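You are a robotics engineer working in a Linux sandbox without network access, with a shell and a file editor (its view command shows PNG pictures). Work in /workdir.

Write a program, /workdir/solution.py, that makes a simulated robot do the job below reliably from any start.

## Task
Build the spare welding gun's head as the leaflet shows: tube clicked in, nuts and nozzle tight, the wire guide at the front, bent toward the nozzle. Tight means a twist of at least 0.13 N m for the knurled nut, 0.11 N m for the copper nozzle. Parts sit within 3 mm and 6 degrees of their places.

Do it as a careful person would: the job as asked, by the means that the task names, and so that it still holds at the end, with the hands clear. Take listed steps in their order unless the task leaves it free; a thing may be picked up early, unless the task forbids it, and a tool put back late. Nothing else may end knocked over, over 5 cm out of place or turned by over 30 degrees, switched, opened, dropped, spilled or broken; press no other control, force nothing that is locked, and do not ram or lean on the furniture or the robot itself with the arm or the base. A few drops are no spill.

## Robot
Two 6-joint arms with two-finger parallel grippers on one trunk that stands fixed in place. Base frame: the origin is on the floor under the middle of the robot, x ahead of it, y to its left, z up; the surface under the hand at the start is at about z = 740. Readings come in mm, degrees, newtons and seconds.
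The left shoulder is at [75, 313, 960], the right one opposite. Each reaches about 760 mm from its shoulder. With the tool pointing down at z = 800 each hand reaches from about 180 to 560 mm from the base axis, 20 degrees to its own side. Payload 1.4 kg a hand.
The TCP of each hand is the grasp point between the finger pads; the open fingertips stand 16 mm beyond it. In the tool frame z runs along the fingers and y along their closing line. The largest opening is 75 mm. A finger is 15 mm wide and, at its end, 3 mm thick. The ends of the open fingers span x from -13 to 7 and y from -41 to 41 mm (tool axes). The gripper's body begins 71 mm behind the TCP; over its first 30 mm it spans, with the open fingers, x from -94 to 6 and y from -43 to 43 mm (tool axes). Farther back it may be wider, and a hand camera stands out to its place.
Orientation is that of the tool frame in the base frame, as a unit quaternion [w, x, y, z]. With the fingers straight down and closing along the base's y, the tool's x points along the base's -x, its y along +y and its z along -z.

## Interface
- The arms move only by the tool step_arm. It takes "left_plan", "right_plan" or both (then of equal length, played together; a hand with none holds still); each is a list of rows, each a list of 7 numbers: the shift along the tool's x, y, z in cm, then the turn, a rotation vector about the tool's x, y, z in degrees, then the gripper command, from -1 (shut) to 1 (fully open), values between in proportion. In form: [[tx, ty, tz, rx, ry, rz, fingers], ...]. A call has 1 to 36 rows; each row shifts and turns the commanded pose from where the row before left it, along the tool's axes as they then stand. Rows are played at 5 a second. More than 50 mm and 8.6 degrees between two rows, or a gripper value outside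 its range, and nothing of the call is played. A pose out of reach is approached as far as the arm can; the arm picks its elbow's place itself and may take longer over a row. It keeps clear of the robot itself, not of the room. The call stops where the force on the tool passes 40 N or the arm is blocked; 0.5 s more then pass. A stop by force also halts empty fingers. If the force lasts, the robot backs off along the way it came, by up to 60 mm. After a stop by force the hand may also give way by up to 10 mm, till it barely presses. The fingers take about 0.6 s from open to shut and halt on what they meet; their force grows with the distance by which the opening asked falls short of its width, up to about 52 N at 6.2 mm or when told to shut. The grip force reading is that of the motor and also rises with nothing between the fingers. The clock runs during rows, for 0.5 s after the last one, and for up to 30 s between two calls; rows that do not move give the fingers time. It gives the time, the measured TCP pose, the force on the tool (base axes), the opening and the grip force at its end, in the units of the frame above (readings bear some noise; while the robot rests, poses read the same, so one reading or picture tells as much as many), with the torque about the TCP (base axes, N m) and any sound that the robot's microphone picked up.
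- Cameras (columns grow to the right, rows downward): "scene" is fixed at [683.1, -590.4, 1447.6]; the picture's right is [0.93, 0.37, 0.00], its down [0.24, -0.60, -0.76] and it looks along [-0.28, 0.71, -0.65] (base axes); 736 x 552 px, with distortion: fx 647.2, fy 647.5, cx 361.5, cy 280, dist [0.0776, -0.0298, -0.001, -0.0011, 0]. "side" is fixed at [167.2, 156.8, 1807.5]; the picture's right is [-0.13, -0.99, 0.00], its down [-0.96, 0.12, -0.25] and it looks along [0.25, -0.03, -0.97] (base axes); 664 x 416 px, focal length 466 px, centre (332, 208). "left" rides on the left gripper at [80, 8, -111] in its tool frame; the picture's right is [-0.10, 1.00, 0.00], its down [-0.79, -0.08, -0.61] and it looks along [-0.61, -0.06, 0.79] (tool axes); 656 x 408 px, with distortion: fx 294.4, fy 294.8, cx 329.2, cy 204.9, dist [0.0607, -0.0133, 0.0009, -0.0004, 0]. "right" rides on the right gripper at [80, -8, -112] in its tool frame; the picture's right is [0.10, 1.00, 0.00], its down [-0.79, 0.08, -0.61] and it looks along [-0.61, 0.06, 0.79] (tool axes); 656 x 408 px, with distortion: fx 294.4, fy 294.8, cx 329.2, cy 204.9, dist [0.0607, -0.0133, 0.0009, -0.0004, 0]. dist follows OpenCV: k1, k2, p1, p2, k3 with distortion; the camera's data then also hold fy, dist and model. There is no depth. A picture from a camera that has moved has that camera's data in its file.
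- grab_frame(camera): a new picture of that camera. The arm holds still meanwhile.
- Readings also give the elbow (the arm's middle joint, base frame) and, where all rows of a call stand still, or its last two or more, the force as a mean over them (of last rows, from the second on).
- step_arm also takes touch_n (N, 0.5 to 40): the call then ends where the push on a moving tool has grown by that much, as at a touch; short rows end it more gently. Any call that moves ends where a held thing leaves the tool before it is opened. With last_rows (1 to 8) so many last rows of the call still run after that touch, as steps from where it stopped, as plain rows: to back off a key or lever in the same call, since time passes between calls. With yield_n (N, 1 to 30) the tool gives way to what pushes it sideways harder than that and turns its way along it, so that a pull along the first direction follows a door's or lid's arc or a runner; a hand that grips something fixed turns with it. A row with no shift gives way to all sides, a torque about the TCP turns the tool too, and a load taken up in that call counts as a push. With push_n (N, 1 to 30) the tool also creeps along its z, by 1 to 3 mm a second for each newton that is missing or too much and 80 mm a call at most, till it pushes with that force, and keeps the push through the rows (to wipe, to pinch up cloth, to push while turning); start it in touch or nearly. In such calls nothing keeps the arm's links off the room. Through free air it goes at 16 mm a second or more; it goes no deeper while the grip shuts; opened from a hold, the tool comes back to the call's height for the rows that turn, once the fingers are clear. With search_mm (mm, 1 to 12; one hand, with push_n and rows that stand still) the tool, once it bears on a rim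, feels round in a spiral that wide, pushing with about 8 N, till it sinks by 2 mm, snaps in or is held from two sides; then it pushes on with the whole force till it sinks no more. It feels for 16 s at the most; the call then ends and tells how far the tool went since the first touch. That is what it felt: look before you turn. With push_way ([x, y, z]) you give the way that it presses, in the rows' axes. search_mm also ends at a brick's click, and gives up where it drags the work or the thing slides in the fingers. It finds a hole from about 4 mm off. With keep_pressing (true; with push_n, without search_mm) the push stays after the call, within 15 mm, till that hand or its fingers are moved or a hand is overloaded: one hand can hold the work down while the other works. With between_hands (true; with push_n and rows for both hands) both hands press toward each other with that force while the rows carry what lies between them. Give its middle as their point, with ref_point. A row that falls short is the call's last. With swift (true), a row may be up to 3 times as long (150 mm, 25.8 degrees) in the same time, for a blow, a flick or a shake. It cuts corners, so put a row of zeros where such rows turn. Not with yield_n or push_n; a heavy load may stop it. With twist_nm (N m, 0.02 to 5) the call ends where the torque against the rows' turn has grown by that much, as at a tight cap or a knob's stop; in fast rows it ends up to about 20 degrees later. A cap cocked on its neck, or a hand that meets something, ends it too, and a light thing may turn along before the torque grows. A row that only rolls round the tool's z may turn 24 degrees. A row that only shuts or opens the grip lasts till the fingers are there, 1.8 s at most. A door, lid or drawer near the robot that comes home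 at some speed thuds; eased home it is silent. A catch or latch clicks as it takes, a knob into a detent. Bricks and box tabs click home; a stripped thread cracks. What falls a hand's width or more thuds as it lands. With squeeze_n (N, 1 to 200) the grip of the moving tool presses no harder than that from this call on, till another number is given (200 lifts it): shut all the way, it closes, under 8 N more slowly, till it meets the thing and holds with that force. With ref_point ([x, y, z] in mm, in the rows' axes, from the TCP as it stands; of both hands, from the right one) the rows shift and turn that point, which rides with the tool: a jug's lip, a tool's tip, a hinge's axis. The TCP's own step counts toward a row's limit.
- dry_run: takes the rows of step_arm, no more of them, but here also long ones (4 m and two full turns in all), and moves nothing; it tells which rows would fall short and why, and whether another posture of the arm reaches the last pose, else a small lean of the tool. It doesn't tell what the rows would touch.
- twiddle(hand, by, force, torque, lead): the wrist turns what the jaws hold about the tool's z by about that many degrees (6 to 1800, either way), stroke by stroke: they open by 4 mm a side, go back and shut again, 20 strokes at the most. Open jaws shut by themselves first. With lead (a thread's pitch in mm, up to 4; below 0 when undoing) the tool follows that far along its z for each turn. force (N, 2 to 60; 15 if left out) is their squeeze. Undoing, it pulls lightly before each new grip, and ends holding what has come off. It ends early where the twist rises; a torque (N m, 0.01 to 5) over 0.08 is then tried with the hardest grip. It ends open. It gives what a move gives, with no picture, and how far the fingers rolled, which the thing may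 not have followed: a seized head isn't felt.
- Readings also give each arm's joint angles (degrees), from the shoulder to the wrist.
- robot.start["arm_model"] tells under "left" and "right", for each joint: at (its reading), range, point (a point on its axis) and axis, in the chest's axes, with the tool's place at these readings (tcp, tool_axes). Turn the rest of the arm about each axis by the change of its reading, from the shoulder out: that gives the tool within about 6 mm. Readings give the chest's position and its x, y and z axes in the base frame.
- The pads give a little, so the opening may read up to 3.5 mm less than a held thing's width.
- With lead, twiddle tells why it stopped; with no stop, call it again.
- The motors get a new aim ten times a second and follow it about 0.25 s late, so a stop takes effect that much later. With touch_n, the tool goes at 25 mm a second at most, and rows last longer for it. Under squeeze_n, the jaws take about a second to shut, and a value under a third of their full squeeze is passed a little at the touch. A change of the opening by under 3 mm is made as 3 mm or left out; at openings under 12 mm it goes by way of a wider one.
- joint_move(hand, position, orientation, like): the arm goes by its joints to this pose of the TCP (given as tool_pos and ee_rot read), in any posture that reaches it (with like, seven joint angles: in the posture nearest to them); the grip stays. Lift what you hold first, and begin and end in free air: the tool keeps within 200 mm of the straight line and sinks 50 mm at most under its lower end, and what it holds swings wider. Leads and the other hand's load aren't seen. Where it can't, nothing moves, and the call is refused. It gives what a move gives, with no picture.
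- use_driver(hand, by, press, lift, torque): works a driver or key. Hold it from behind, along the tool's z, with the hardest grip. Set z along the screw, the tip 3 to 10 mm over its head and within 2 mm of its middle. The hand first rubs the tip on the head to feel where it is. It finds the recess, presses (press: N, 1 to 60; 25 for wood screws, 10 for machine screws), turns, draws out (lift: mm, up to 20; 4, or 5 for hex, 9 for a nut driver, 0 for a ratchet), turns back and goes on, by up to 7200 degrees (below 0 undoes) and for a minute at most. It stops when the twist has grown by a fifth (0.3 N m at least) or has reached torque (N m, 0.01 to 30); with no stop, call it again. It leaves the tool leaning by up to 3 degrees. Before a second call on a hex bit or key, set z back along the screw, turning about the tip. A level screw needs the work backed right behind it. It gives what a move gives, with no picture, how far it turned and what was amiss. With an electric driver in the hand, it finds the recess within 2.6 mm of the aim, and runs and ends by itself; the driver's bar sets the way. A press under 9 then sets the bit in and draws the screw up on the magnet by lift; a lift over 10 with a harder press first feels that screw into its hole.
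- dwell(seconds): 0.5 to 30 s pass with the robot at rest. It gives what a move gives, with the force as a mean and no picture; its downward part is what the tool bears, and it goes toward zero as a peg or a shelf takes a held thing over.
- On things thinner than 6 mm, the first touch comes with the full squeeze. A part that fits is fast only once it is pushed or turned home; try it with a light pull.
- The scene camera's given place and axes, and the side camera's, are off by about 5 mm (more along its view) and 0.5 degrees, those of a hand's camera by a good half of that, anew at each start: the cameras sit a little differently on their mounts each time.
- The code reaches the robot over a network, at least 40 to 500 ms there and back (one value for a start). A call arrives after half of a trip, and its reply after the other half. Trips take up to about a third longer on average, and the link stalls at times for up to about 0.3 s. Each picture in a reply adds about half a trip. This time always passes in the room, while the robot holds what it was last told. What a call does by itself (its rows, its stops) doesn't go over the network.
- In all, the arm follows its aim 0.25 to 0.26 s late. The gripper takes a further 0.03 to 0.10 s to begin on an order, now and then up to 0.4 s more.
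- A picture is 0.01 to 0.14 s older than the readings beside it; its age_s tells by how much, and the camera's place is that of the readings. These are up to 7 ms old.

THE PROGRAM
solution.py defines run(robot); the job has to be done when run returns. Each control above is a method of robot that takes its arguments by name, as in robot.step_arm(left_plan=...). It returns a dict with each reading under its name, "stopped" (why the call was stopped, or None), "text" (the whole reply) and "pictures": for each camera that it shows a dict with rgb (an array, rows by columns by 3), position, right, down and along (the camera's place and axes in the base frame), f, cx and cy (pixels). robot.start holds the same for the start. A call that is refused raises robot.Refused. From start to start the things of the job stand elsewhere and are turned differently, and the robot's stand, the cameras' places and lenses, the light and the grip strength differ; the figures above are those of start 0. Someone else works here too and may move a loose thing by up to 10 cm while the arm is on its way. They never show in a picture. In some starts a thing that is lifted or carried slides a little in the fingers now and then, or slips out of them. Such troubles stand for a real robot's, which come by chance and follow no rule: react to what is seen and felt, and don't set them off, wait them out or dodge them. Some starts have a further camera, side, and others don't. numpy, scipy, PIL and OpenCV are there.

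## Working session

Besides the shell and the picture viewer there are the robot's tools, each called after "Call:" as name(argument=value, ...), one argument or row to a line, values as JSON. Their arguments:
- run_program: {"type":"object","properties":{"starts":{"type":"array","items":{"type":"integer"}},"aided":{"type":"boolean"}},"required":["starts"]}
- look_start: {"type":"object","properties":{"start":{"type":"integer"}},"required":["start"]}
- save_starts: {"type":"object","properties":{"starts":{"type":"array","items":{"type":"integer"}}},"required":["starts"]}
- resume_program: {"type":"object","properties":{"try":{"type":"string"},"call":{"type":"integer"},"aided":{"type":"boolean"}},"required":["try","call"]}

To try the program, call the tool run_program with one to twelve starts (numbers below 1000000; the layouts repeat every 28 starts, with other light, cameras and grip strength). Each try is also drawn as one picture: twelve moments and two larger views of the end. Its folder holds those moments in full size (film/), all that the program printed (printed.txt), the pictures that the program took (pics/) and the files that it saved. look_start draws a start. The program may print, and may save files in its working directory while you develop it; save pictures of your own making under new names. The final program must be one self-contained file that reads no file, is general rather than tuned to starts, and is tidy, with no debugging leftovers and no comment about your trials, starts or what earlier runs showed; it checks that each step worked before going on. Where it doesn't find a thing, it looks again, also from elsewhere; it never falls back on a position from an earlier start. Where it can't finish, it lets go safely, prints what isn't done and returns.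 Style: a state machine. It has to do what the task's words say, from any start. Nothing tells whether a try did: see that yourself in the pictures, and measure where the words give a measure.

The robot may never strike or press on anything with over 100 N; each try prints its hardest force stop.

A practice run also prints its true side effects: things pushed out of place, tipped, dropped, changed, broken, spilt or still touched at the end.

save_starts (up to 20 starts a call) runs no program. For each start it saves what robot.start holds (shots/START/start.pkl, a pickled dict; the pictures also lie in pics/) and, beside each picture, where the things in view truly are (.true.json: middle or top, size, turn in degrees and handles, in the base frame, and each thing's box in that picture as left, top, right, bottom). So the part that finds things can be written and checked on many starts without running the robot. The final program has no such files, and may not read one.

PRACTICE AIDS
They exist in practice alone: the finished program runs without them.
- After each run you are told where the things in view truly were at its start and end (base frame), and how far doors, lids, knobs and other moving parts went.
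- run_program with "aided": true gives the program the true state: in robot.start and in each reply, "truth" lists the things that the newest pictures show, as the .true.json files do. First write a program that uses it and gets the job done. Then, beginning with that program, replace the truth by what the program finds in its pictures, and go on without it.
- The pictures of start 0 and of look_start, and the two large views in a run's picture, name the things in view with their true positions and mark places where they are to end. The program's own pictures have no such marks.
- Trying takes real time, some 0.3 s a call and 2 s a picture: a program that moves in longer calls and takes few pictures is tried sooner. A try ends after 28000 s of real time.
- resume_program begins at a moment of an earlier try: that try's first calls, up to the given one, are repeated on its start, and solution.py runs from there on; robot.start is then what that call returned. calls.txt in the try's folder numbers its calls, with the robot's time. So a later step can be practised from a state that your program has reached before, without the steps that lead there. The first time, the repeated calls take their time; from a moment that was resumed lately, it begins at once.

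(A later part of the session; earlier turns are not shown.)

```bash
cd /workdir; cat src/a_geometry.py src/b_shapes.py
```

```text
"""Builds the welding gun's head as its leaflet shows.

Everything is planned in the gun's frame: origin on the table under the head, x toward the grip,
y toward the back, z up (mm, degrees). The hand cameras are matched to edge models of the gun and
of the parts; each match also refines a model of the arms' errors. A state machine (class Job)
takes the parts one by one through finding, picking, fitting, fastening and checking.
"""
import math

import cv2
import numpy as np
from scipy.spatial import ConvexHull, cKDTree
from scipy.spatial.transform import Rotation

# ---------------------------------------------------------------------------------------------
# Poses and arm kinematics
# ---------------------------------------------------------------------------------------------

RAD = math.pi / 180
EX, EY, EZ = np.eye(3)
HANDS = ("left", "right")
SIDE = {"left": 1, "right": -1}
JOINT_RANGE = np.array([[-148, 173], [-88, 118], [24, 175], [-88, 88], [20, 160], [-118, 118]], float)
SHOULDER = np.array([60.0, 300.0, 960.0])
UPPER_ARM, FOREARM, WRIST_LINK = 264.0, np.array([-60.0, 0.0, 245.0]), 74.0
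WRIST_TO_TCP = np.array([44.0, 0.0, 166.3])
FULL_GAP = 75.0


def shift(x=0.0, y=0.0, z=0.0):
    """Translation; arrays give an array of poses."""
    T = np.zeros(np.broadcast(x, y, z).shape + (4, 4)) + np.eye(4)
    T[..., 0, 3], T[..., 1, 3], T[..., 2, 3] = x, y, z
    return T


def turn(axis, degrees):
    """Rotation about axis 0, 1 or 2; an array of angles gives an array of poses."""
    a = np.asarray(degrees, float) * RAD
    i, j = (axis + 1) % 3, (axis + 2) % 3
    T = np.zeros(a.shape + (4, 4))
    T[..., 3, 3] = T[..., axis, axis] = 1
    T[..., i, i] = T[..., j, j] = np.cos(a)
    T[..., j, i] = np.sin(a)
    T[..., i, j] = -T[..., j, i]
    return T


def inverse(T):
    out = np.zeros(T.shape)
    Rt = np.swapaxes(T[..., :3, :3], -1, -2)
    out[..., :3, :3] = Rt
    out[..., :3, 3] = -(Rt @ T[..., :3, 3:])[..., 0]
    out[..., 3, 3] = 1
    return out


def apply(T, points):
    points = np.asarray(points)
    if points.ndim == 1:
        return T[..., :3, :3] @ points + T[..., :3, 3]
    return points @ np.swapaxes(T[..., :3, :3], -1, -2) + T[..., None, :3, 3]


def twist(v):
    """Pose from a shift (mm) and a rotation vector (degrees)."""
    T = shift(*v[:3])
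    T[:3, :3] = Rotation.from_rotvec(np.asarray(v[3:]) * RAD).as_matrix()
    return T


def untwist(T):
    return np.r_[T[:3, 3], Rotation.from_matrix(T[:3, :3]).as_rotvec() / RAD]


def adjoint(T):
    """Carries a small twist from the frame T into its parent's."""
    A = np.zeros((6, 6))
    A[:3, :3] = A[3:, 3:] = T[:3, :3]
    A[:3, 3:] = np.cross(T[:3, 3], T[:3, :3].T).T * RAD
    return A


def blend(A, B, share):
    return A @ twist(untwist(inverse(A) @ B) * share)


def norm(v):
    return np.linalg.norm(v, axis=-1)


def within(points, corners, margin):
    """Which points lie in the box around the corners."""
    return ((points > corners.min(0) - margin) & (points < corners.max(0) + margin)).all(-1)


def lean(T):
    """Angle between a pose's z axis and the vertical."""
    return np.arccos(np.clip(T[..., 2, 2], -1, 1)) / RAD


def heading(T):
    return math.degrees(math.atan2(T[1, 0] - T[0, 1], T[0, 0] + T[1, 1]))


def tool_axes(azimuth, tilt):
    """Fingers pointing down and, by tilt, toward azimuth; the camera trails behind them."""
    return turn(2, azimuth) @ turn(1, 180 - np.asarray(tilt, float))


def arm_foot(hand):
    return shift(*(SHOULDER * [1, SIDE[hand], 1]))


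def camera_mount(hand):
    right, along = np.array([-0.097 * SIDE[hand], 0.9953, 0]), np.array([-0.6085, -0.0593 * SIDE[hand], 0.7913])
    T = shift(80, 7.8 * SIDE[hand], -111.4)
    T[:3, :3] = Rotation.from_matrix(np.c_[right, np.cross(along, right), along]).as_matrix()
    return T


def links(hand, q, flaws=(np.eye(4),) * 7):
    """Poses after each of the six joints, and of the TCP, in the arm's own frame."""
    s = SIDE[hand]
    steps = (turn(2, -s * q[..., 0]), shift(x=20) @ turn(1, q[..., 1]), shift(z=UPPER_ARM) @ turn(1, q[..., 2]),
             shift(*FOREARM) @ turn(1, q[..., 3]), shift(z=WRIST_LINK) @ turn(0, s * (90 - q[..., 4])),
             turn(2, -s * q[..., 5]), shift(*WRIST_TO_TCP))
    poses = [np.eye(4)]
    for step, flaw in zip(steps, flaws):
        poses.append(poses[-1] @ step @ flaw)
    return poses[1:]


def joints_for(hand, T):
    """Joint angles for TCP poses in the arm's own frame; out of reach the elbow comes out straight."""
    s = SIDE[hand]
    W = apply(T, -WRIST_TO_TCP)
    swing = np.arctan2(W[..., 1], W[..., 0]) / RAD
    R = turn(2, -swing) @ T
    yaw = np.arccos(np.clip(-s * R[..., 1, 2], -1, 1)) / RAD
    pitch = np.arctan2(R[..., 0, 2], R[..., 2, 2]) / RAD % 360
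    U = inverse(turn(1, pitch) @ turn(0, -s * (yaw - 90))) @ R
    roll = -s * np.arctan2(U[..., 1, 0], U[..., 0, 0]) / RAD
    out = np.hypot(W[..., 0], W[..., 1]) - 20 - WRIST_LINK * np.sin(pitch * RAD)
    up = W[..., 2] - WRIST_LINK * np.cos(pitch * RAD)
    a, b = UPPER_ARM, norm(FOREARM)
    bend = np.arccos(np.clip((out ** 2 + up ** 2 - a * a - b * b) / (2 * a * b), -1, 1))
    shoulder = (np.arctan2(out, up) - np.arctan2(b * np.sin(bend), a + b * np.cos(bend))) / RAD
    elbow = (bend - math.atan2(FOREARM[0], FOREARM[2])) / RAD
    return np.stack([-s * swing, shoulder, elbow, pitch - shoulder - elbow, yaw, roll], -1)


def joint_room(q):
    """Degrees left to the nearest joint limit; the elbow's count half, as it straightens quickly."""
    room = np.minimum(q - JOINT_RANGE[:, 0], JOINT_RANGE[:, 1] - q)
    return (room * [1, 1, 0.5, 1, 1, 1]).min(-1)


# ---------------------------------------------------------------------------------------------
# Shapes: convex solids (for hiding, colour and clearance) and the edges that pictures show
# ---------------------------------------------------------------------------------------------

class Solid:
    def __init__(self, corners, colour):
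        hull = ConvexHull(corners)
        self.corners, self.colour = np.asarray(corners, float), colour
        self.faces = self.corners[hull.simplices]
        self.normals = hull.equations[:, :3]
        self.planes = hull.equations[np.unique(hull.equations.round(3), axis=0, return_index=True)[1]]
        self.centre = (self.corners.min(0) + self.corners.max(0)) / 2
        self.radius = norm(self.corners - self.centre).max()

    def distance(self, points):
        return (points @ self.planes[:, :3].T + self.planes[:, 3]).max(-1)

    def cuts(self, points, eye, grow, start):
        """Whether the solid lies on the way from each point to the eye, from start (mm) on."""
        way = eye - points
        way /= norm(way)[:, None]
        hit = norm(np.cross(self.centre - points, way)) < self.radius + max(grow, 0)
        near = np.flatnonzero(hit)
        height = points[near] @ self.planes[:, :3].T + self.planes[:, 3] - grow
        rate = way[near] @ self.planes[:, :3].T + 1e-9
        at = -height / rate
        enter = np.maximum(np.where(rate < 0, at, -np.inf).max(1), start)
        leave = np.minimum(np.where(rate > 0, at, np.inf).min(1), norm(eye - points[near]))
        hit[near] = enter < leave
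        return hit


class Shape:
    """An edge sample holds: point, tangent, the normals of its two faces, rounding, kind.
    Kind 0 is a fixed edge; kinds -1 and 1 are the two outlines of a cone, which follow the eye."""

    def __init__(self):
        self.solids = []
        self.samples = np.zeros((0, 14))
        self._skin = None

    def _add(self, points, tangent, n1, n2, rounding=0.0, kind=0):
        rows = np.zeros((len(points), 14))
        rows[:, :3], rows[:, 3:6], rows[:, 6:9], rows[:, 9:12] = points, tangent, n1, n2
        rows[:, 12], rows[:, 13] = rounding, kind
        self.samples = np.vstack([self.samples, rows])

    def line(self, a, b, n1, n2=None, rounding=0.0):
        a, b = np.array(a, float), np.array(b, float)
        length = norm(b - a)
        end = min(1.5 / length, 0.3)
        share = np.linspace(end, 1 - end, max(2, round(1.8 * math.sqrt(length))))
        self._add(a + share[:, None] * (b - a), (b - a) / length, n1, n1 if n2 is None else n2, rounding)

    def outline(self, corners, normal):
        for i, corner in enumerate(corners):
            self.line(corner, corners[i - 1], normal)

    def square(self, centre, half):
        self.outline([np.array(centre) + [a * half, b * half, 0] for a, b in ((1, 1), (-1, 1), (-1, -1), (1, -1))], EZ)

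    def circle(self, centre, radius, up=1, slope=None, at=np.eye(4)):
        a = np.linspace(0, 2 * math.pi, round(8 + 2 * radius), endpoint=False)
        out = np.c_[np.cos(a), np.sin(a), 0 * a]
        R = at[:3, :3]
        side = up * EZ if slope is None else (out + slope * EZ) / math.hypot(1, slope)
        self._add(apply(at, centre + radius * out), np.cross(EZ, out) @ R.T, up * R[:, 2], side @ R.T)

    def block(self, low, high, colour, at=np.eye(4)):
        corners = [[x, y, z] for x in (low[0], high[0]) for y in (low[1], high[1]) for z in (low[2], high[2])]
        self.solids.append(Solid(apply(at, corners), colour))

    def box_edges(self, low, high, rounding=0.0, skip=(), at=np.eye(4)):
        ends = {-1: np.array(low, float) + rounding, 1: np.array(high, float) - rounding}
        for k in range(3):
            i, j = (k + 1) % 3, (k + 2) % 3
            for a, b in ((1, 1), (-1, 1), (-1, -1), (1, -1)):
                if (i, a) in skip or (j, b) in skip:
                    continue
                start = ends[-1].copy()
                start[i], start[j] = ends[a][i], ends[b][j]
                stop = start.copy()
                stop[k] = ends[1][k]
                self.line(apply(at, start), apply(at, stop), a * at[:3, i], b * at[:3, j], rounding)

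    def box(self, low, high, colour, rounding=0.0, skip=(), at=np.eye(4)):
        self.block(np.array(low) + 0.3 * rounding, np.array(high) - 0.3 * rounding, colour, at)
        self.box_edges(low, high, rounding, skip, at)

    def rod(self, z0, z1, r0, r1, colour, at=np.eye(4)):
        a = np.linspace(0, 2 * math.pi, 16, endpoint=False)
        rings = [np.c_[r * np.cos(a), r * np.sin(a), z + 0 * a] for z, r in ((z0, r0), (z1, r1))]
        self.solids.append(Solid(apply(at, np.vstack(rings)), colour))

    def cone(self, z0, z1, r0, r1, colour, rims=(True, True), at=np.eye(4)):
        self.rod(z0, z1, r0, r1, colour, at)
        slope = (r0 - r1) / (z1 - z0)
        for shown, z, r, up in zip(rims, (z0, z1), (r0, r1), (-1, 1)):
            if shown:
                self.circle(z * EZ, r, up, slope, at)
        share = np.linspace(0, 1, round(2 + 2.5 * math.sqrt(z1 - z0)))[1:-1]
        for kind in (-1, 1):
            self._add(apply(at, np.outer(z0 + share * (z1 - z0), EZ)), at[:3, 2], slope * EX, 0,
                      r0 + share * (r1 - r0), kind)

    def edges(self, eye):
        """Points and tangents of the edges that face the eye."""
        P, T, n1, n2 = (self.samples[:, i:i + 3] for i in (0, 3, 6, 9))
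        r, kind = self.samples[:, 12], self.samples[:, 13]
        sight = eye - P
        along = (sight * T).sum(1)
        across = sight - along[:, None] * T
        far = norm(across) + 1e-9
        across /= far[:, None]
        aside = np.cross(T, across)
        sight /= norm(sight)[:, None]
        f1, f2 = (n1 * sight).sum(1), (n2 * sight).sum(1)
        outer = (f1 > 0) != (f2 > 0)
        seen = (np.maximum(f1, f2) > 0.1) & (outer | ((r < 1.01) & (np.minimum(f1, f2) > 0.08)))
        out = np.where(outer[:, None], aside * np.sign((aside * (n1 + n2)).sum(1))[:, None], (n1 + n2) * 0.707)
        cone = kind != 0
        cos = np.clip((r - n1[:, 0] * along) / far, -1, 1)
        seen[cone] = np.abs(cos[cone]) < 0.9
        out[cone] = (across * cos[:, None] + aside * (kind * np.sqrt(1 - cos ** 2))[:, None])[cone]
        tangent = T - np.where(cone, n1[:, 0], 0)[:, None] * out
        return (P + r[:, None] * out)[seen], tangent[seen]

    def hides(self, points, eye, grow=-0.2, start=0.4):
        hidden = np.zeros(len(points), bool)
        for solid in self.solids:
            hidden |= solid.cuts(points, eye, grow, start)
        return hidden

    def distance(self, points):
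        return np.min([solid.distance(points) for solid in self.solids], 0)

    def height(self, poses):
        return (poses[..., 2, :3] @ self.corners.T).min(-1) + poses[..., 2, 3]

    def clearance(self, poses, points, most):
        """For each pose of the shape, its distance from the nearest point, up to most."""
        corners, gaps = self.corners, np.full(len(poses), float(most))
        for first in range(0, len(poses), 40):
            some = poses[first:first + 40]
            near = points[within(points, apply(some, corners).reshape(-1, 3), most)]
            local = apply(inverse(some), near)
            which, close = np.nonzero(within(local, corners, most))
            np.minimum.at(gaps, first + which, self.distance(local[which, close]))
        return gaps

    @property
    def corners(self):
        return np.vstack([solid.corners for solid in self.solids])

    @property
    def skin(self):
        """Points strewn evenly over the surface, with their normals and colours."""
        if self._skin is None:
            rng = np.random.default_rng(0)
            faces = np.vstack([s.faces for s in self.solids])
            normals = np.vstack([s.normals for s in self.solids])
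            colours = np.array([s.colour for s in self.solids for _ in s.faces])
            area = norm(np.cross(faces[:, 1] - faces[:, 0], faces[:, 2] - faces[:, 0]))
            pick = rng.choice(len(faces), 500, p=area / area.sum())
            points = (faces[pick] * rng.dirichlet([1, 1, 1], len(pick))[:, :, None]).sum(1)
            bare = self.distance(points + 0.2 * normals[pick]) > 0
            self._skin = points[bare], normals[pick][bare], colours[pick][bare]
        return self._skin


SEAT, STUD_X, STUD_TOP = 82.0, 26.0, 148.0
SOCKET_Y, LEAFLET_WIDTH = -36.0, 420.0
BLOCK_TOP, TUBE_IN_BLOCK, WIRE_IN_BLOCK = 26.0, (0, -35, 8), (0, 35, 8)
FOOT, FAR_END = (2, -1), (1, 1)


def gun_shape():
    s = Shape()
    s.box((-60, -50, 0), (60, 50, 7.7), "dark")
    for a in (-1, 1):
        for b in (-1, 1):
            s.circle(np.array([50 * a, 40 * b, 9.3]), 4.5)
        s.block((-34, 20 * a, 8), (34, 32 * a, 41.5), "dark")
        s.line((-32, 20 * a, 41.5), (32, 20 * a, 41.5), EZ)
        s.cone(SEAT, STUD_TOP - 2.5, 2.45, 2.45, "grey", (False, False), shift(x=a * STUD_X))
        s.rod(STUD_TOP - 2.5, STUD_TOP, 2.45, 1.3, "grey", shift(x=a * STUD_X))
    s.box((-36, -20, 8), (36, 20, SEAT), "grey", 3.3, [FOOT])
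    s.circle((SEAT + 0.2) * EZ, 11.0)
    s.outline([(-21.3, -20.1, 53.9), (-6.7, -20.1, 53.9), (-14, -20.1, 69)], -EY)
    grip = shift(36, 0, 70.5) @ turn(1, 11.3)
    s.block((-3, -15.5, -38), (109, 15.5, 1), "grey", grip)
    s.box((16, -5.85, -3), (45.8, 5.85, 7.2), "dark", 1.5, [FOOT], grip)
    s.rod(109, 123, 13, 13, "dark", grip @ shift(z=-19.4) @ turn(1, 90))
    return s


def plate_shape(colour, height, boss=False):
    s = Shape()
    s.box((-36, -20, 0), (36, 20, height), colour, 0.5)
    for z, up in ((height, 1), (0, -1)):
        for a in (-1, 1):
            s.circle(np.array([a * STUD_X, 0, z]), 2.95, up)
        if not boss:
            s.circle(z * EZ, 10.9, up)
    if boss:
        s.box((-9.5, -9.5, height - 0.5), (9.5, 9.5, 24), colour, 0.5, [FOOT])
        s.circle(24 * EZ, 6.25)
    return s


def nut_shape():
    s = Shape()
    s.cone(0, 9.5, 6, 6, "dark", (True, False))
    s.cone(9.5, 20.9, 9.9, 9.9, "dark")
    s.circle(20.9 * EZ, 2.7)
    s.circle(0 * EZ, 2.7, -1)
    return s


def tube_shape():
    s = Shape()
    s.cone(0, 18, 6, 6, "grey", (True, False))
    s.cone(18, 63, 7.5, 7.5, "grey")
    s.cone(63, 71, 4.7, 4.7, "grey", (False, True))
    return s


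def guide_arm_shape():
    s = Shape()
    for quarter in range(4):
        s.block((10.2, -13.75, 0), (13.75, 13.75, 11.8), "brass", turn(2, 90 * quarter))
    s.box_edges((-13.75, -13.75, 0), (13.75, 13.75, 11.8), 0.5)
    s.box((-8.85, -45.1, 0), (8.85, -13.7, 11.8), "brass", 0.5, [FAR_END])
    s.square((0, 0, 11.8), 10.2)
    s.square((0, SOCKET_Y, 11.8), 4.5)
    return s


def nozzle_shape():
    s = Shape()
    s.cone(0, 13.7, 11, 11, "copper")
    s.cone(13.7, 36, 10.3, 3.0, "copper", (False, True))
    s.circle(0 * EZ, 5.3, -1)
    return s


def wire_guide_shape():
    s = Shape()
    s.box((-4, -4, 0), (4, 4, 18.2), "brass", 0.3, [(2, 1)])
    s.box((-6.25, -6.25, 18), (6.25, 6.25, 37.8), "brass", 0.5)
    s.cone(37.8, 66, 2.55, 2.55, "copper", (False, False))
    s.cone(0, 42, 2.55, 2.55, "copper", (False, True), shift(z=66) @ turn(0, -29.5))
    return s


def block_shape():
    s = Shape()
    s.box((-21.9, -60, 0), (21.9, 60, BLOCK_TOP - 0.2), "wood")
    return s


def stand_shape():
    """The tube and the wire guide as far as they stand out of their block."""
    s = Shape()
    for part, offset in ((tube_shape(), TUBE_IN_BLOCK), (wire_guide_shape(), WIRE_IN_BLOCK)):
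        s.solids += [Solid(solid.corners + offset, solid.colour) for solid in part.solids[1:]]
        samples = part.samples + np.pad(offset, (0, 11))
        s.samples = np.vstack([s.samples, samples[samples[:, 2] >= BLOCK_TOP]])
    return s


def leaflet_shape():
    """The sheet, with the origin at the middle of its lower edge."""
    s = Shape()
    s.block((-LEAFLET_WIDTH / 2, 0, 0), (LEAFLET_WIDTH / 2, 3, 297), "white", turn(0, -27))
    return s


FINGER_FRONT, FINGER_TIP = 6.5, 16.0
FINGER_CUTS = ((FINGER_TIP, -6, 2.8), (0, -25, 5), (-14, -39, 9.5), (-35, -70, 16), (-47, -95, 21), (-71, -95, 21))


def finger_shape(side):
    """One finger in the tool's frame, its pad in the plane y = 0."""
    s = Shape()
    cuts = [[(x, y, z) for x in (back, FINGER_FRONT) for y in (0, side * thick)] for z, back, thick in FINGER_CUTS]
    s.solids = [Solid(a + b, "dark") for a, b in zip(cuts, cuts[1:])]
    return s


def open_jaws_shape():
    """The outline of the open fingers as their own camera sees it."""
    s = Shape()
    for side in (-1, 1):
        for path in ([(6.5, 2.15, 14.5), (6.5, 6.95, -13), (6.5, 18.35, -40)], [(-8.4, 0, 14), (-42.9, 2.6, -17)]):
            path = [(x, side * (FULL_GAP / 2 + y), z) for x, y, z in path]
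            for a, b in zip(path, path[1:]):
                s.line(a, b, EX)
    return s


def palm_shape():
    s = Shape()
    s.block((-94, -43, -92), (6, 43, -60), "dark")
    s.block((-96, -30, -200), (-14, 30, -92), "dark")
    return s


def camera_shape():
    s = Shape()
    s.block((-14, -12, -129), (85, 12, -115), "dark")
    s.block((-12, -21, -24), (12, 21, 1), "dark", shift(80, 0, -111.4) @ turn(1, -37.5))
    return s


def wrist_shape():
    s = Shape()
    s.block((-102, -32, 40), (32, 32, 108), "dark")
    return s


def forearm_shape():
    s = Shape()
    s.block((-95, -40, 60), (-25, 40, 280), "white")
    return s
```

```bash
cd /workdir; cat src/e_motion.py
```

```text
# ---------------------------------------------------------------------------------------------
# Moving the arms
# ---------------------------------------------------------------------------------------------

CAMERA_BODY, WRIST_BODY, FOREARM_BODY = camera_shape(), wrist_shape(), forearm_shape()
PARKED = np.array([-20.0, -12.0, 100.0, 65.0, 90.0, 0.0])
STANDOFF = 40.0


class Trouble(Exception):
    """A step did not work."""


def backed_off(tool, upward, distance=STANDOFF):
    """The open hand comes and goes along its fingers or, where that is blocked, from above."""
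    return shift(z=distance) @ tool if upward else tool @ shift(z=-distance)


class Arm(ArmModel):
    """The motors lag behind their command, so both the command and the readings are kept."""

    def __init__(self, hand, room):
        super().__init__(hand, room.belief, room.base)
        self.room, self.load = room, None
        self.opening = self.told_opening = self.hold_gap = FULL_GAP
        self.read()
        self.command = self.aim = self.q

    def reading(self, name):
        return np.array(self.room.readings[f"{self.hand}_{name}"])

    def read(self):
        T = shift(*self.reading("tool_pos"))
        T[:3, :3] = Rotation.from_quat(np.roll(self.reading("ee_rot"), -1)).as_matrix()
        self.follow(joints_for(self.hand, inverse(arm_foot(self.hand)) @ T), float(self.reading("finger_gap")))

    def bodies(self, q, gap):
        poses = self.poses(q)
        bodies = self.gripper(poses[-1], gap) + [(CAMERA_BODY, poses[-1]), (WRIST_BODY, poses[3]), (FOREARM_BODY, poses[2])]
        return bodies + ([(self.load.shape, poses[-1] @ self.load.node.pose)] if self.load else [])

    def height(self, q, gap):
        return np.min([shape.height(poses) for shape, poses in self.bodies(q, gap)], 0)

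    def clearance(self, q, gap, points, most):
        """For each row of joint angles, how far the arm and its load stay from the points."""
        return np.min([shape.clearance(poses, points, most) for shape, poses in self.bodies(q, gap)], 0)

    def step(self, rows, command=None, **options):
        """Plays rows of shifts (mm) and turns, which end at command; gives the reason of a stop, if any."""
        grip, self.told_opening = 2 * self.opening / FULL_GAP - 1, self.opening
        plan = [[*map(float, np.array(row) * [0.1, 0.1, 0.1, 1, 1, 1]), float(grip)] for row in rows]
        stopped = self.room.call("step_arm", **{f"{self.hand}_plan": plan}, **options)["stopped"]
        if stopped or command is not None:
            self.command = self.aim = self.q if stopped else command
        if self.load and self.gap < self.hold_gap - min(5, self.hold_gap / 2):
            part = self.load
            self.unload()
            part.known = False
            raise Trouble(f"the {part.name} slipped out of the fingers")
        return stopped

    def take_on(self, part, grasp, slide):
        """From now on the part rides with the tool, whose pose in the part's frame is grasp."""
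        part.holder, part.node.pose = self, inverse(grasp)
        self.belief.reset(part.node, part.node.pose, in_hand(part, slide, 1.2, 0.3, 0.7))
        self.load, self.hold_gap = part, self.gap

    def unload(self):
        part = self.load
        self.belief.reset(part.node, part.pose, variances(2, 2, 2, 2, 2, 2))
        part.holder = self.load = None

    def still(self, rows=1, **options):
        return self.step(np.zeros((rows, 6)), **options)

    def shut(self, squeeze):
        self.opening = 0.0
        self.still(2, squeeze_n=squeeze)

    def play(self, path, pace=44.0, spin=7.8, **options):
        """Takes the command through these joint angles, by at most pace (mm) and spin (degrees) a row.
        A new opening of the jaws is made first."""
        knots = np.vstack([self.command, path])
        dense = np.vstack([np.linspace(a, b, 12, endpoint=False) for a, b in zip(knots, knots[1:])] + [knots[-1:]])
        poses = links(self.hand, dense)[-1]
        moves = inverse(poses[:-1]) @ poses[1:]
        effort = np.maximum(norm(moves[:, :3, 3]) / pace, Rotation.from_matrix(moves[:, :3, :3]).magnitude() / RAD / spin)
        done = np.r_[0, np.cumsum(effort + 1e-9)]
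        rates = np.ones(math.ceil(done[-1]))
        if len(rates) > 2:
            rates = np.r_[0.5, rates[1:], 0.7, 0.3]
        if self.opening != self.told_opening:
            rates = np.r_[0, rates]
        marks = np.r_[0, np.cumsum(rates)] / rates.sum() * done[-1]
        stations = np.stack([np.interp(marks, done, column) for column in dense.T], 1)
        poses = links(self.hand, stations)[-1]
        rows = [untwist(move).round(6) for move in inverse(poses[:-1]) @ poses[1:]]
        for first in range(0, len(rows), 36):
            stopped = self.step(rows[first:first + 36], stations[min(first + 36, len(rows))], **options)
            if stopped:
                return stopped
        return None

    def line(self, start, goal):
        count = 2 + int(norm(goal[:3, 3] - start[:3, 3]) / 12)
        return self.joints(np.array([blend(start, goal, s) for s in np.linspace(0, 1, count)]))

    def glide(self, *goals, pace=15.0, gain=1.0, **options):
        """Moves straight through poses. The command keeps its lead over the last aim, and makes up for
        a share (gain) of what the tool has fallen short of that aim."""
        start = self.aim + gain * (self.q - self.aim)
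        stations = (self.poses(start)[-1],) + goals
        path = np.vstack([self.line(a, b)[1:] for a, b in zip(stations, goals)])
        stopped = self.play(path + self.command - start, pace, **options)
        if not stopped:
            self.aim = path[-1]
        return stopped

    def settle(self, goal, across, along, tries=5):
        """Corrects the command until the tool is within across (level) and along (upright) mm of a pose."""
        for attempt in range(tries + 1):
            miss = self.tool[:3, 3] - goal[:3, 3]
            tilt = norm(untwist(inverse(goal) @ self.tool)[3:])
            if norm(miss[:2]) < across and abs(miss[2]) < along and tilt < 1.0:
                return True
            if attempt < tries and self.glide(goal, gain=0.8):
                break
        return False

    def advance(self, goal, upward, slack):
        """Closes in on a pose in steps, since the joints lag evenly as long as they keep their way.
        Slack is the sideways error (mm) with which the fingers still pass the part."""
        for distance in (28, 17, 9, 4, 0):
            station = backed_off(goal, upward, distance)
            if self.glide(station, pace=8, gain=0.8) or (distance < 9 and norm((self.tool - station)[:3, 3]) > 6.5):
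                raise Trouble(f"something is in the way of the {self.hand} hand")
            for _ in range(4 * (distance == 17)):
                if abs(untwist(inverse(station) @ self.tool)[1]) > slack:
                    self.glide(station, gain=0.7)
        self.settle(goal, 2.5, 1.5, 2)

    def resync(self):
        """Sets the command to where the tool is, which also ends a push."""
        T = arm_foot(self.hand) @ links(self.hand, self.q)[-1]
        self.command = self.aim = self.q
        self.room.call("joint_move", hand=self.hand, position=T[:3, 3].tolist(),
                       orientation=np.roll(Rotation.from_matrix(T[:3, :3]).as_quat(), 1).tolist(),
                       like=np.insert(self.q, 2, 0).tolist())

    def ways_up(self, q):
        """Ways to gain height, each with a cost: at the shoulder, perhaps after rising straight."""
        risen = self.joints(shift(z=45) @ self.poses(q)[-1])
        return [(lift + cost, [*knots, np.clip(knots[-1] + np.array([0, -1, 0, 0.8, 0, 0]) * lift, *JOINT_RANGE.T)])
                for cost, knots in [(0, [q])] + [(20, [q, risen])] * int(joint_room(risen) > 1) for lift in (0, 6, 13, 22, 33)]

    def route(self, goal):
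        """The lowest way to these joint angles that stays clear of everything."""
        points = self.room.obstacles()
        gap = self.gap if self.load else max(self.gap, self.opening)
        ways = [(a + b, up + down[::-1]) for a, up in self.ways_up(self.q) for b, down in self.ways_up(goal)]
        best = (-np.inf, None)
        for _, knots in sorted(ways, key=lambda way: way[0]):
            path = np.vstack([np.linspace(a, b, 2 + int(np.abs(b - a).max() / 2)) for a, b in zip(knots, knots[1:])])
            tips = self.poses(path)[-1][:, :3, 3]
            gaps = np.minimum(self.clearance(path, gap, points, 30), self.height(path, gap))
            wanted = np.minimum(gaps[0] + 0.2 * norm(tips - tips[0]), gaps[-1] + 0.2 * norm(tips - tips[-1])) - 2
            spare = (gaps - np.minimum(wanted, 25)).min()
            best = max(best, (spare, knots[1:]), key=lambda b: b[0])
            if spare >= 0:
                break
        if best[0] < -8:
            raise Trouble(f"no clear way for the {self.hand} arm")
        return best[1]

    def travel(self, goal):
        """Only one arm is over the table at a time."""
        if goal is not PARKED:
            self.room.arms[1 - HANDS.index(self.hand)].park()
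        if self.play(self.route(goal)):
            raise Trouble(f"the {self.hand} arm was stopped on its way")

    def park(self):
        if np.abs(self.q - PARKED).max() > 5:
            self.travel(PARKED)


class Room:
    """The robot, its latest readings, and everything that is known about the things."""

    def __init__(self, robot):
        self.robot, self.readings = robot, dict(robot.start)
        self.belief = Belief()
        self.base = self.belief.add(shift(z=-TABLE_HEIGHT), variances(0.1, 0.1, 3, 0.1, 0.1, 0.1))
        self.arms = [Arm(hand, self) for hand in HANDS]
        self.things = []

    def add(self, thing):
        thing.node = self.belief.add(np.eye(4), np.zeros((6, 6)))
        self.things.append(thing)
        return thing

    def call(self, name, **arguments):
        try:
            reply = getattr(self.robot, name)(**arguments)
        except self.robot.Refused as refusal:
            raise Trouble(f"{name} was refused: {refusal}") from refusal
        self.readings.update(reply)
        for arm in self.arms:
            arm.read()
        return reply

    def obstacles(self, without=None):
        bodies = [t for t in self.things if t.known and t.holder is None and t is not without]
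        return np.vstack([np.zeros((0, 3))] + [apply(t.pose, np.vstack([t.shape.skin[0], t.shape.corners])) for t in bodies])

    def view(self, arm):
        reply = self.call("grab_frame", camera=arm.hand)
        return View(reply["pictures"][arm.hand], arm, self.belief, self.things, self.arms)
```

```bash
cd /workdir; cat src/c_vision.py src/d_world.py
```

```text
# ---------------------------------------------------------------------------------------------
# Pictures: colours, edges, and the fit of a shape to them
# ---------------------------------------------------------------------------------------------

GAMMA = 2.2


def ramp(x, zero, one):
    return np.clip((x - zero) / (one - zero), 0, 1)


def colour_maps(rgb):
    """How much each pixel looks like each material, judged against the table's wood."""
    logs = np.log(cv2.GaussianBlur(rgb.astype(np.float32), (0, 0), 0.9) + 6)
    tones = np.dstack([logs[..., 0] - logs[..., 1], logs[..., 2] - logs[..., 1], logs.mean(2)])
    wood = (np.abs(tones[..., 0] - 0.2) < 0.17) & (np.abs(tones[..., 1] + 0.42) < 0.16) & (tones[..., 2] > 3.9)
    tones -= np.median(tones[wood], 0) if wood.sum() > 2000 else (0.2, -0.41, 4.8)
    red, blue, light = np.moveaxis(tones, 2, 0)
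    plain = ramp(red, -0.55, -0.42) * ramp(red, 0.15, 0.0) * ramp(blue, 0.72, 0.58)
    return {
        "green": ramp(red, -0.4, -0.65) * ramp(blue, 0.45, 0.25),
        "blue": ramp(red, -0.35, -0.55) * ramp(blue, 0.4, 0.6),
        "red": ramp(red, 0.5, 0.7) * ramp(blue, -0.45, -0.3),
        "copper": ramp(red, 0.1, 0.22) * ramp(red, 0.85, 0.7) * ramp(blue, 0.1, 0.0),
        "brass": ramp(blue, -0.08, -0.2) * ramp(red, 0.32, 0.22) * ramp(red, -0.25, -0.12),
        "grey": plain * ramp(blue, 0.08, 0.17) * ramp(light, -0.8, -0.55),
        "dark": plain * ramp(blue, -0.05, 0.08) * ramp(light, -0.25, -0.55),
        "white": plain * ramp(red, -0.24, -0.18) * ramp(blue, 0.12, 0.2) * ramp(light, -0.1, 0.1),
        "wood": ramp(np.abs(red), 0.16, 0.1) * ramp(np.abs(blue), 0.17, 0.1) * ramp(light, -1.2, -0.9),
    }


class Picture:
    """Works in the camera's frame. Its screens are (shape, pose) pairs that may stand in the way."""

    def __init__(self, data):
        self.rgb = data["rgb"]
        self.size = np.array(self.rgb.shape[1::-1])
        self.focal = np.array([data["f"], data.get("fy", data["f"])])
        self.centre = np.array([data["cx"], data["cy"]]) - 0.5
        self.dist = np.array(data.get("dist", np.zeros(5)), float)
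        self.light = cv2.GaussianBlur((self.rgb.astype(np.float32) / 128) ** GAMMA * 128, (0, 0), 0.6)
        self.colours = colour_maps(self.rgb)
        self.screens = []

    def pixels(self, points):
        flat = np.clip(points[..., :2] / np.maximum(points[..., 2:], 1), -1.7, 1.7)
        x, y = flat[..., 0], flat[..., 1]
        k1, k2, p1, p2, k3 = self.dist
        r = x * x + y * y
        gain = 1 + r * (k1 + r * (k2 + r * k3))
        return np.stack([x * gain + 2 * p1 * x * y + p2 * (r + 2 * x * x),
                         y * gain + p1 * (r + 2 * y * y) + 2 * p2 * x * y], -1) * self.focal + self.centre

    def rays(self, pixels):
        rays = np.c_[(pixels - self.centre) / self.focal, np.ones(len(pixels))]
        for _ in range(5):
            rays[:, :2] += 0.9 * (pixels - self.pixels(rays)) / self.focal
        return rays

    def shows(self, shape, pose, points):
        """Which points of the shape are in the picture with nothing in front of them."""
        spots = apply(pose, points)
        seen = (spots[:, 2] > 30) & (np.abs(self.pixels(spots) - self.size / 2) < self.size / 2 - 5).all(1)
        seen[seen] = ~shape.hides(points[seen], inverse(pose)[:3, 3])
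        for screen, place in self.screens:
            back = inverse(place)
            seen[seen] = ~screen.hides(apply(back, spots[seen]), back[:3, 3], 1.0, 2.5)
        return seen

    def edge_offsets(self, pixels, normals, reach):
        """The strongest edges across each pixel: how far along the normal, and how clear (0 to 1)."""
        steps = np.arange(-reach - 1.5, reach + 1.51, 0.5)
        profile = 0
        for aside in (-1, 0, 1):
            line = (pixels + aside * normals[:, ::-1] * [-1, 1])[:, None] + steps[:, None] * normals[:, None]
            profile += cv2.remap(self.light, line.astype(np.float32), None, cv2.INTER_CUBIC,
                                 borderMode=cv2.BORDER_REPLICATE) / 3
        rise = profile[:, 2:] - profile[:, :-2]
        mean = rise.mean(2)
        slope = np.sqrt(mean ** 2 + 1.5 * ((rise - mean[..., None]) ** 2).sum(2))
        a, b, c = slope[:, :-2], slope[:, 1:-1], slope[:, 2:]
        contrast = b / GAMMA / (np.maximum(profile[:, 2:-2].mean(2), 4) / 128) ** (1 - 1 / GAMMA)
        contrast *= (b >= a) & (b > c)
        offsets = steps[2:-2] + 0.25 * (a - c) / np.minimum(a - 2 * b + c, -1e-6)
        best = np.argsort(-contrast, 1)[:, :2 + int(reach / 3)]
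        return np.take_along_axis(offsets, best, 1), ramp(np.take_along_axis(contrast, best, 1), 2, 9)

    def edge_model(self, shape, pose):
        """Pixels and normals of the visible edges, and how they move with a twist of the shape."""
        points, tangents = shape.edges(inverse(pose)[:3, 3])
        seen = self.shows(shape, pose, points)
        points, tangents = points[seen], tangents[seen]
        pixels = self.pixels(apply(pose, points))
        rates = np.stack([self.pixels(apply(pose, points + 0.1 * e)) - pixels for e in np.eye(3)], 1) * 10
        along = np.einsum("ni,nij->nj", tangents, rates)
        normals = along[:, ::-1] * [-1, 1] / (norm(along)[:, None] + 1e-9)
        pull = np.einsum("nij,nj->ni", rates, normals)
        long = norm(along) > 0.25 * norm(pull)
        return pixels[long], normals[long], np.c_[pull, np.cross(points, pull) * RAD][long]

    def colour_share(self, shape, pose):
        """The share of the visible surface that has the shape's colour."""
        points, normals, colours = shape.skin
        sight = inverse(pose)[:3, 3] - points
        facing = (normals * sight).sum(1) / norm(sight)
        seen = (facing > 0.1) & self.shows(shape, pose, points + 0.3 * normals)
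        x, y = self.pixels(apply(pose, points[seen])).round().astype(int).T
        likeness = np.array([self.colours[c][j, i] for c, i, j in zip(colours[seen], x, y)])
        return likeness @ facing[seen] / facing[seen].sum() if seen.any() else 0.0

    def silhouette(self, solids, pose, size, corner=(0, 0)):
        mask = np.zeros(size[::-1], np.uint8)
        for solid in solids:
            spots = apply(pose, solid.corners)
            if spots[:, 2].min() > 5:
                outline = cv2.convexHull(((self.pixels(spots) - corner) * 8).astype(np.int32))
                cv2.fillConvexPoly(mask, outline, 1, cv2.LINE_8, 3)
        return mask


class Match:
    """The fit of a shape's edges to a picture, from a guess of its pose and that guess's covariance."""

    NOISE, STARTS = 0.6, 240

    def __init__(self, picture, shape, guess, spread):
        self.pose, self.samples, self.quality = guess, 0, 0.0
        self.firmness, self.pull = np.zeros((6, 6)), np.zeros(6)
        prior = np.linalg.inv(spread)
        rng = np.random.default_rng(1)
        for narrowing in (1.0, 0.25, 0.0, 0.0):
            pixels, normals, rates = picture.edge_model(shape, self.pose)
            if len(pixels) < 8:
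                return
            blur = narrowing * np.sqrt(np.einsum("ni,ij,nj->n", rates, spread, rates)).mean()
            offsets, clear = picture.edge_offsets(pixels, normals, round(min(2 + 3 * blur, 30)))
            starts = rng.multivariate_normal(np.zeros(6), spread, 1 + int(self.STARTS * min(blur / 3, 1)))
            starts[0] = 0
            home = untwist(inverse(self.pose) @ guess)
            step, weights, aims = self._descend(rates, offsets, clear, narrowing * starts, home, prior, blur)
            self.pose = self.pose @ twist(step)
        self.samples, self.quality = len(pixels), weights.mean()
        weights = weights / self.NOISE ** 2
        self.firmness = rates.T @ (rates * weights[:, None])
        self.pull = rates.T @ (weights * (aims - rates @ step))

    def _descend(self, rates, offsets, clear, steps, home, prior, blur):
        squares = (rates[:, :, None] * rates[:, None]).reshape(-1, 36)
        for width in np.geomspace(min(0.7 + 0.5 * blur, 3.5), 0.6, 7):
            near = clear * np.exp(-0.5 * ((offsets - (steps @ rates.T)[..., None]) / width) ** 2)
            found = near.sum(2)
            weights = found / (found + 0.12)
            aims = (near * offsets).sum(2) / (found + 1e-12)
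            away = steps - home
            score = 0.5 * np.log1p(found / 0.25).sum(1) - 0.5 * ((away @ prior) * away).sum(1)
            keep = np.argsort(-score)[:1 + int(0.6 * len(steps))]
            weights, aims = weights[keep], aims[keep]
            trust = weights / max(width, self.NOISE) ** 2
            steps = np.linalg.solve((trust @ squares).reshape(-1, 6, 6) + prior,
                                    ((trust * aims) @ rates + prior @ home)[..., None])[..., 0]
        return steps[0], weights[0], aims[0]


# ---------------------------------------------------------------------------------------------
# The estimate of the room: one Kalman filter over the arms' errors and the things' poses
# ---------------------------------------------------------------------------------------------

TABLE_HEIGHT = 740.0
FINGERS, PALM, OPEN_JAWS = {side: finger_shape(side) for side in (-1, 1)}, palm_shape(), open_jaws_shape()


def variances(*sigmas):
    return np.diag(np.square(np.array(sigmas, float)))


class Node:
    """An uncertain pose; span names its six numbers in the filter."""

    def __init__(self, pose, span):
        self.pose, self.span = pose, span


class Belief:
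    def __init__(self):
        self.cov, self.nodes = np.zeros((0, 0)), []

    def add(self, pose, cov):
        self.cov = np.pad(self.cov, (0, 6))
        self.nodes.append(Node(pose, slice(len(self.cov) - 6, len(self.cov))))
        self.reset(self.nodes[-1], pose, cov)
        return self.nodes[-1]

    def reset(self, node, pose, cov):
        self.fade(node, 0.0, cov)
        node.pose = pose

    def fade(self, node, keep, cov):
        self.cov[node.span] *= keep
        self.cov[:, node.span] *= keep
        self.cov[node.span, node.span] += (1 - keep ** 2) * cov

    def loosen(self, node, cov):
        self.cov[node.span, node.span] += cov

    def rates(self, chain):
        """The twist of a chain's end, in the gun's frame, for each number of the filter."""
        rates = np.zeros((6, len(self.cov)))
        for node, pose in chain:
            rates[:, node.span] = adjoint(pose)
        return rates

    def fuse(self, relation, pose, firmness, pull):
        """Takes in a measured pose; relation() gives its expected value and that value's rates."""
        moved = np.zeros(len(self.cov))
        for _ in range(3):
            expected, rates = relation()
            gap = untwist(inverse(pose) @ expected) - rates @ moved
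            gain = self.cov @ rates.T @ np.linalg.inv(np.eye(6) + firmness @ rates @ self.cov @ rates.T)
            step = gain @ (pull - firmness @ gap) - moved
            for node in self.nodes:
                node.pose = node.pose @ twist(step[node.span])
            moved += step
        self.cov -= gain @ firmness @ rates @ self.cov
        self.cov = (self.cov + self.cov.T) / 2


class ArmModel:
    """Where the tool and its camera truly are for given joint readings."""

    SWAY = variances(0.7, 0.9, 0.7, 0.13, 0.13, 0.13)

    def __init__(self, hand, belief, base):
        self.hand, self.belief, self.base = hand, belief, base
        self.foot = belief.add(arm_foot(hand), variances(4, 4, 4, 0.6, 0.6, 0.6))
        self.flaws = []
        for axis, sigma in zip((2, 1, 1, 1, 0, 2), (1.2, 1.2, 1.5, 3.0, 1.5, 1.5)):
            self.flaws.append(belief.add(np.eye(4), variances(0.7, 0.4, 1.2, *np.where(np.arange(3) == axis, sigma, 0.15))))
        self.flaws.append(belief.add(np.eye(4), self.SWAY))
        self.mount = belief.add(camera_mount(hand), variances(2.5, 2.5, 4, 0.35, 0.35, 0.35))
        self.q, self.gap = None, FULL_GAP

    def follow(self, q, gap):
        """The part of the error that the joints don't explain, such as their play, changes as the arm moves."""
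        if self.q is not None:
            keep = math.exp(-norm(q - self.q) / 30)
            sway = self.flaws[-1]
            sway.pose = blend(np.eye(4), sway.pose, keep)
            self.belief.fade(sway, min(keep, 0.8) if norm(q - self.q) > 0.3 else keep, self.SWAY)
        self.q, self.gap = q, gap

    def poses(self, q):
        foot = self.base.pose @ self.foot.pose
        return [foot @ pose for pose in links(self.hand, q, [flaw.pose for flaw in self.flaws])]

    def chain(self):
        return [(self.base, self.base.pose), (self.foot, self.base.pose @ self.foot.pose),
                *zip(self.flaws, self.poses(self.q))]

    def camera_chain(self):
        chain = self.chain()
        return chain + [(self.mount, chain[-1][1] @ self.mount.pose)]

    @property
    def tool(self):
        return self.poses(self.q)[-1]

    @property
    def camera(self):
        return self.tool @ self.mount.pose

    @property
    def home(self):
        """Where the arm's foot stands."""
        return (self.base.pose @ self.foot.pose)[:3, 3]

    def joints(self, tool, rounds=3):
        aim = inverse(self.base.pose @ self.foot.pose) @ tool
        for _ in range(rounds):
            aim = aim @ inverse(self.poses(joints_for(self.hand, aim))[-1]) @ tool
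        return joints_for(self.hand, aim)

    def gripper(self, tool, gap):
        return [(PALM, tool)] + [(FINGERS[side], tool @ shift(y=side * gap / 2)) for side in FINGERS]


class Thing:
    """Rests are the ways it can lie on the table, each with the turn after which it looks the same."""

    def __init__(self, name, shape, rests):
        self.name, self.shape, self.rests = name, shape, rests
        self.node = None
        self.known = self.fitted = False
        self.holder = None

    def chain(self):
        if self.holder is None:
            return [(self.node, self.node.pose)]
        chain = self.holder.chain()
        return chain + [(self.node, chain[-1][1] @ self.node.pose)]

    @property
    def pose(self):
        return self.chain()[-1][1]


def on_table(pose, slide, spin, lift=0.2, tip=0.2):
    """Covariance, in a thing's own frame, of sliding and spinning on a level surface."""
    A = np.kron(np.eye(2), pose[:3, :3].T)
    return A @ variances(slide, slide, lift, tip, tip, spin) @ A.T


def in_hand(part, slide, swing, across=0.0, cant=0.0):
    """Covariance, in a held part's own frame, of sliding and swinging between the pads."""
    A = adjoint(inverse(part.node.pose))
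    return A @ variances(slide, across, slide, cant, swing, cant) @ A.T


class View(Picture):
    """A picture of a hand's camera, tied to the estimate of the room."""

    def __init__(self, data, arm, belief, things, arms):
        super().__init__(data)
        self.arm, self.belief, self.things, self.arms = arm, belief, things, arms

    def _screen_for(self, thing):
        bodies = [(t.shape, t.pose) for t in self.things if t.known and t is not thing]
        bodies += [body for arm in self.arms for body in arm.gripper(arm.tool, arm.gap)]
        back = inverse(self.arm.camera)
        self.screens = [(shape, back @ pose) for shape, pose in bodies]

    def _relation(self, chain):
        camera = self.arm.camera_chain()
        rates = self.belief.rates(chain) - self.belief.rates(camera)
        return inverse(camera[-1][1]) @ chain[-1][1], adjoint(inverse(chain[-1][1])) @ rates

    def _fuse(self, chain, match):
        """The edge samples share their errors, so they count for less than their number."""
        eye = inverse(match.pose)[:3, 3]
        floor = variances(0.12, 0.12, 0.12, 0.1, 0.1, 0.1)
        floor[:3, :3] += np.outer(eye, eye) * 0.003 ** 2
        soften = np.linalg.inv((1 + match.samples / 20) * np.eye(6) + match.firmness @ floor)
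        self.belief.fuse(lambda: self._relation(chain()), match.pose, soften @ match.firmness, soften @ match.pull)

    def spread(self, chain):
        pose, rates = self._relation(chain)
        return pose, 2.0 * rates @ self.belief.cov @ rates.T + variances(0.3, 0.3, 0.3, 0.2, 0.2, 0.2)

    def measure_jaws(self):
        self.screens = []
        match = Match(self, OPEN_JAWS, *self.spread(self.arm.chain()))
        if match.quality > 0.6:
            self._fuse(self.arm.chain, match)
        return match.quality > 0.6

    def showing(self, thing):
        """How many of the thing's edge samples the picture should show."""
        self._screen_for(thing)
        return len(self.edge_model(thing.shape, inverse(self.arm.camera) @ thing.pose)[0])

    def measure(self, thing, guess=None, least=0.55, jolt=None):
        """Refines the estimate with the thing's edges; false if it isn't where it is expected.
        Jolt is the covariance of a sudden shift, which is believed only if it fits clearly better."""
        self._screen_for(thing)
        pose, spread = guess or self.spread(thing.chain())
        calm = match = Match(self, thing.shape, pose, spread)
        if jolt is not None:
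            jolted = Match(self, thing.shape, pose, spread + jolt)
            match = jolted if jolted.quality > calm.quality + 0.08 else calm
        if not self.accepts(thing, match, least):
            return False
        if match is not calm:
            self.belief.loosen(thing.node, jolt)
        self._fuse(thing.chain, match)
        return True

    def accepts(self, thing, match, least):
        colour = self.colour_share(thing.shape, match.pose)
        return match.samples >= 15 and match.quality >= least and colour >= min(0.45, 2 * (0.8 - match.quality))

    def on_level(self, pixels, height):
        camera = self.arm.camera
        rays = self.rays(np.atleast_2d(pixels)) @ camera[:3, :3].T
        return camera[:3, 3] + rays * (height - camera[2, 3]) / np.minimum(rays[:, 2:], -1e-3)

    def _free(self):
        """The pixels in which no known thing can hide the one looked for."""
        hidden = np.zeros(self.size[::-1], np.uint8)
        for shape, pose in self.screens:
            hidden |= self.silhouette([s for s in shape.solids if s.colour != "wood"], pose, self.size)
        return 1 - cv2.dilate(hidden, np.ones((5, 5))).astype(np.float32)

    def _candidates(self, shape, rests):
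        """Poses on the table whose outline covers a patch of the shape's colours, the best first."""
        free = self._free()
        maps = (free * np.max([self.colours[solid.colour] for solid in shape.solids], 0), free,
                free * (1 - np.maximum(self.colours["wood"], self.colours["brass"])))
        blobs = np.uint8(free * self.colours[shape.solids[0].colour] > 0.5)
        _, _, stats, centres = cv2.connectedComponentsWithStats(cv2.morphologyEx(blobs, cv2.MORPH_CLOSE, np.ones((3, 3))))
        found = []
        for area, centre in zip(stats[1:, cv2.CC_STAT_AREA], centres[1:]):
            covers = [c for rest in rests if area > 25 for c in self._covers(shape, *rest, area, centre, maps)]
            found += sorted(covers, key=lambda c: -c[0])[:3]
        return sorted((c for c in found if c[0] > 0.35), key=lambda c: -c[0])

    def _covers(self, shape, rest, period, area, centre, maps):
        camera = self.arm.camera
        points, _, colours = shape.skin
        middle = apply(rest, points[colours == shape.solids[0].colour].mean(0))
        spot = self.on_level(centre, middle[2])[0]
        if norm(spot - camera[:3, 3]) > 750:
            return
        for yaw in np.arange(0, period, 12):
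            pose = shift(*spot) @ turn(2, yaw) @ shift(*-middle) @ rest
            corners = self.pixels(apply(inverse(camera) @ pose, shape.corners))
            corner = np.floor(corners.min(0) - 6)
            size = np.ceil(corners.max(0) + 7 - corner).astype(int)
            mask = self.silhouette(shape.solids, inverse(camera) @ pose, size, corner)
            if size.max() > 600 or not 0.12 < area / (mask.sum() + 1) < 2.5:
                continue
            reach = 3 + size.max() // 5
            ring = cv2.dilate(mask, np.ones((11, 11))) - cv2.dilate(mask, np.ones((3, 3)))
            covered, shown, foreign = (
                cv2.matchTemplate(cv2.warpAffine(image, np.c_[np.eye(2), reach - corner], (size + 2 * reach).tolist()),
                                  np.float32(kernel / kernel.sum()), cv2.TM_CCORR)
                for image, kernel in zip(maps, (mask, mask, ring)))
            _, best, _, place = cv2.minMaxLoc(covered / (0.7 * shown + 0.3) * (1 - 0.9 * foreign))
            best *= min(1, 1.5 * mask.sum() / area)
            yield best, shift(*self.on_level(centre + place - reach, middle[2])[0] - spot) @ pose

    def find(self, thing, rests, least=0.3):
        """Searches the table for a thing; gives its pose and the guess from which to measure it."""
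        self._screen_for(thing)
        vivid = thing.shape.solids[0].colour in ("green", "blue", "red")
        best, back = (least / 2 if vivid else least, None), inverse(self.arm.camera)
        for cover, pose in self._candidates(thing.shape, rests)[:6]:
            eye = inverse(back @ pose)[:3, 3]
            spread = on_table(pose, 0.008 * norm(eye), 7, 1.5, 2.5)
            spread[:3, :3] += np.outer(eye, eye) * 0.02 ** 2
            match = Match(self, thing.shape, back @ pose, spread)
            merit = match.quality * cover * self.colour_share(thing.shape, match.pose)
            if match.samples >= 15 and match.quality > 0.62 and merit > best[0]:
                best = merit, (pose, (match.pose, spread / 9))
        return best[1]

    def find_sheet(self, sheet, width):
        """The pose of a sheet that stands on the table, from the line where white meets wood."""
        self._screen_for(sheet)
        rim = (self._free() * self.colours["white"] > 0.5) & (cv2.dilate(self.colours["wood"], np.ones((5, 5))) > 0.8)
        spots = self.on_level(np.argwhere(rim)[:, ::-1], 0)[:, :2]
        spots = spots[norm(spots - self.arm.camera[:2, 3]) < 750]
        best = (60, None)
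        for yaw in np.arange(-50, 51.0) if len(spots) else ():
            along, away = (spots @ turn(2, yaw)[:2, :2]).T
            counts, marks = np.histogram(away, np.arange(-1500, 1500, 3))
            line = marks[np.convolve(counts, np.ones(3), "same").argmax()] + 1.5
            on_line = np.sort(along[np.abs(away - line) < 5])
            if len(on_line) > best[0]:
                ends = on_line[[4, -5]]
                best = len(on_line), turn(2, yaw) @ shift(ends.mean(), line) if abs(np.ptp(ends) - width) < 35 else None
        return best[1]
```

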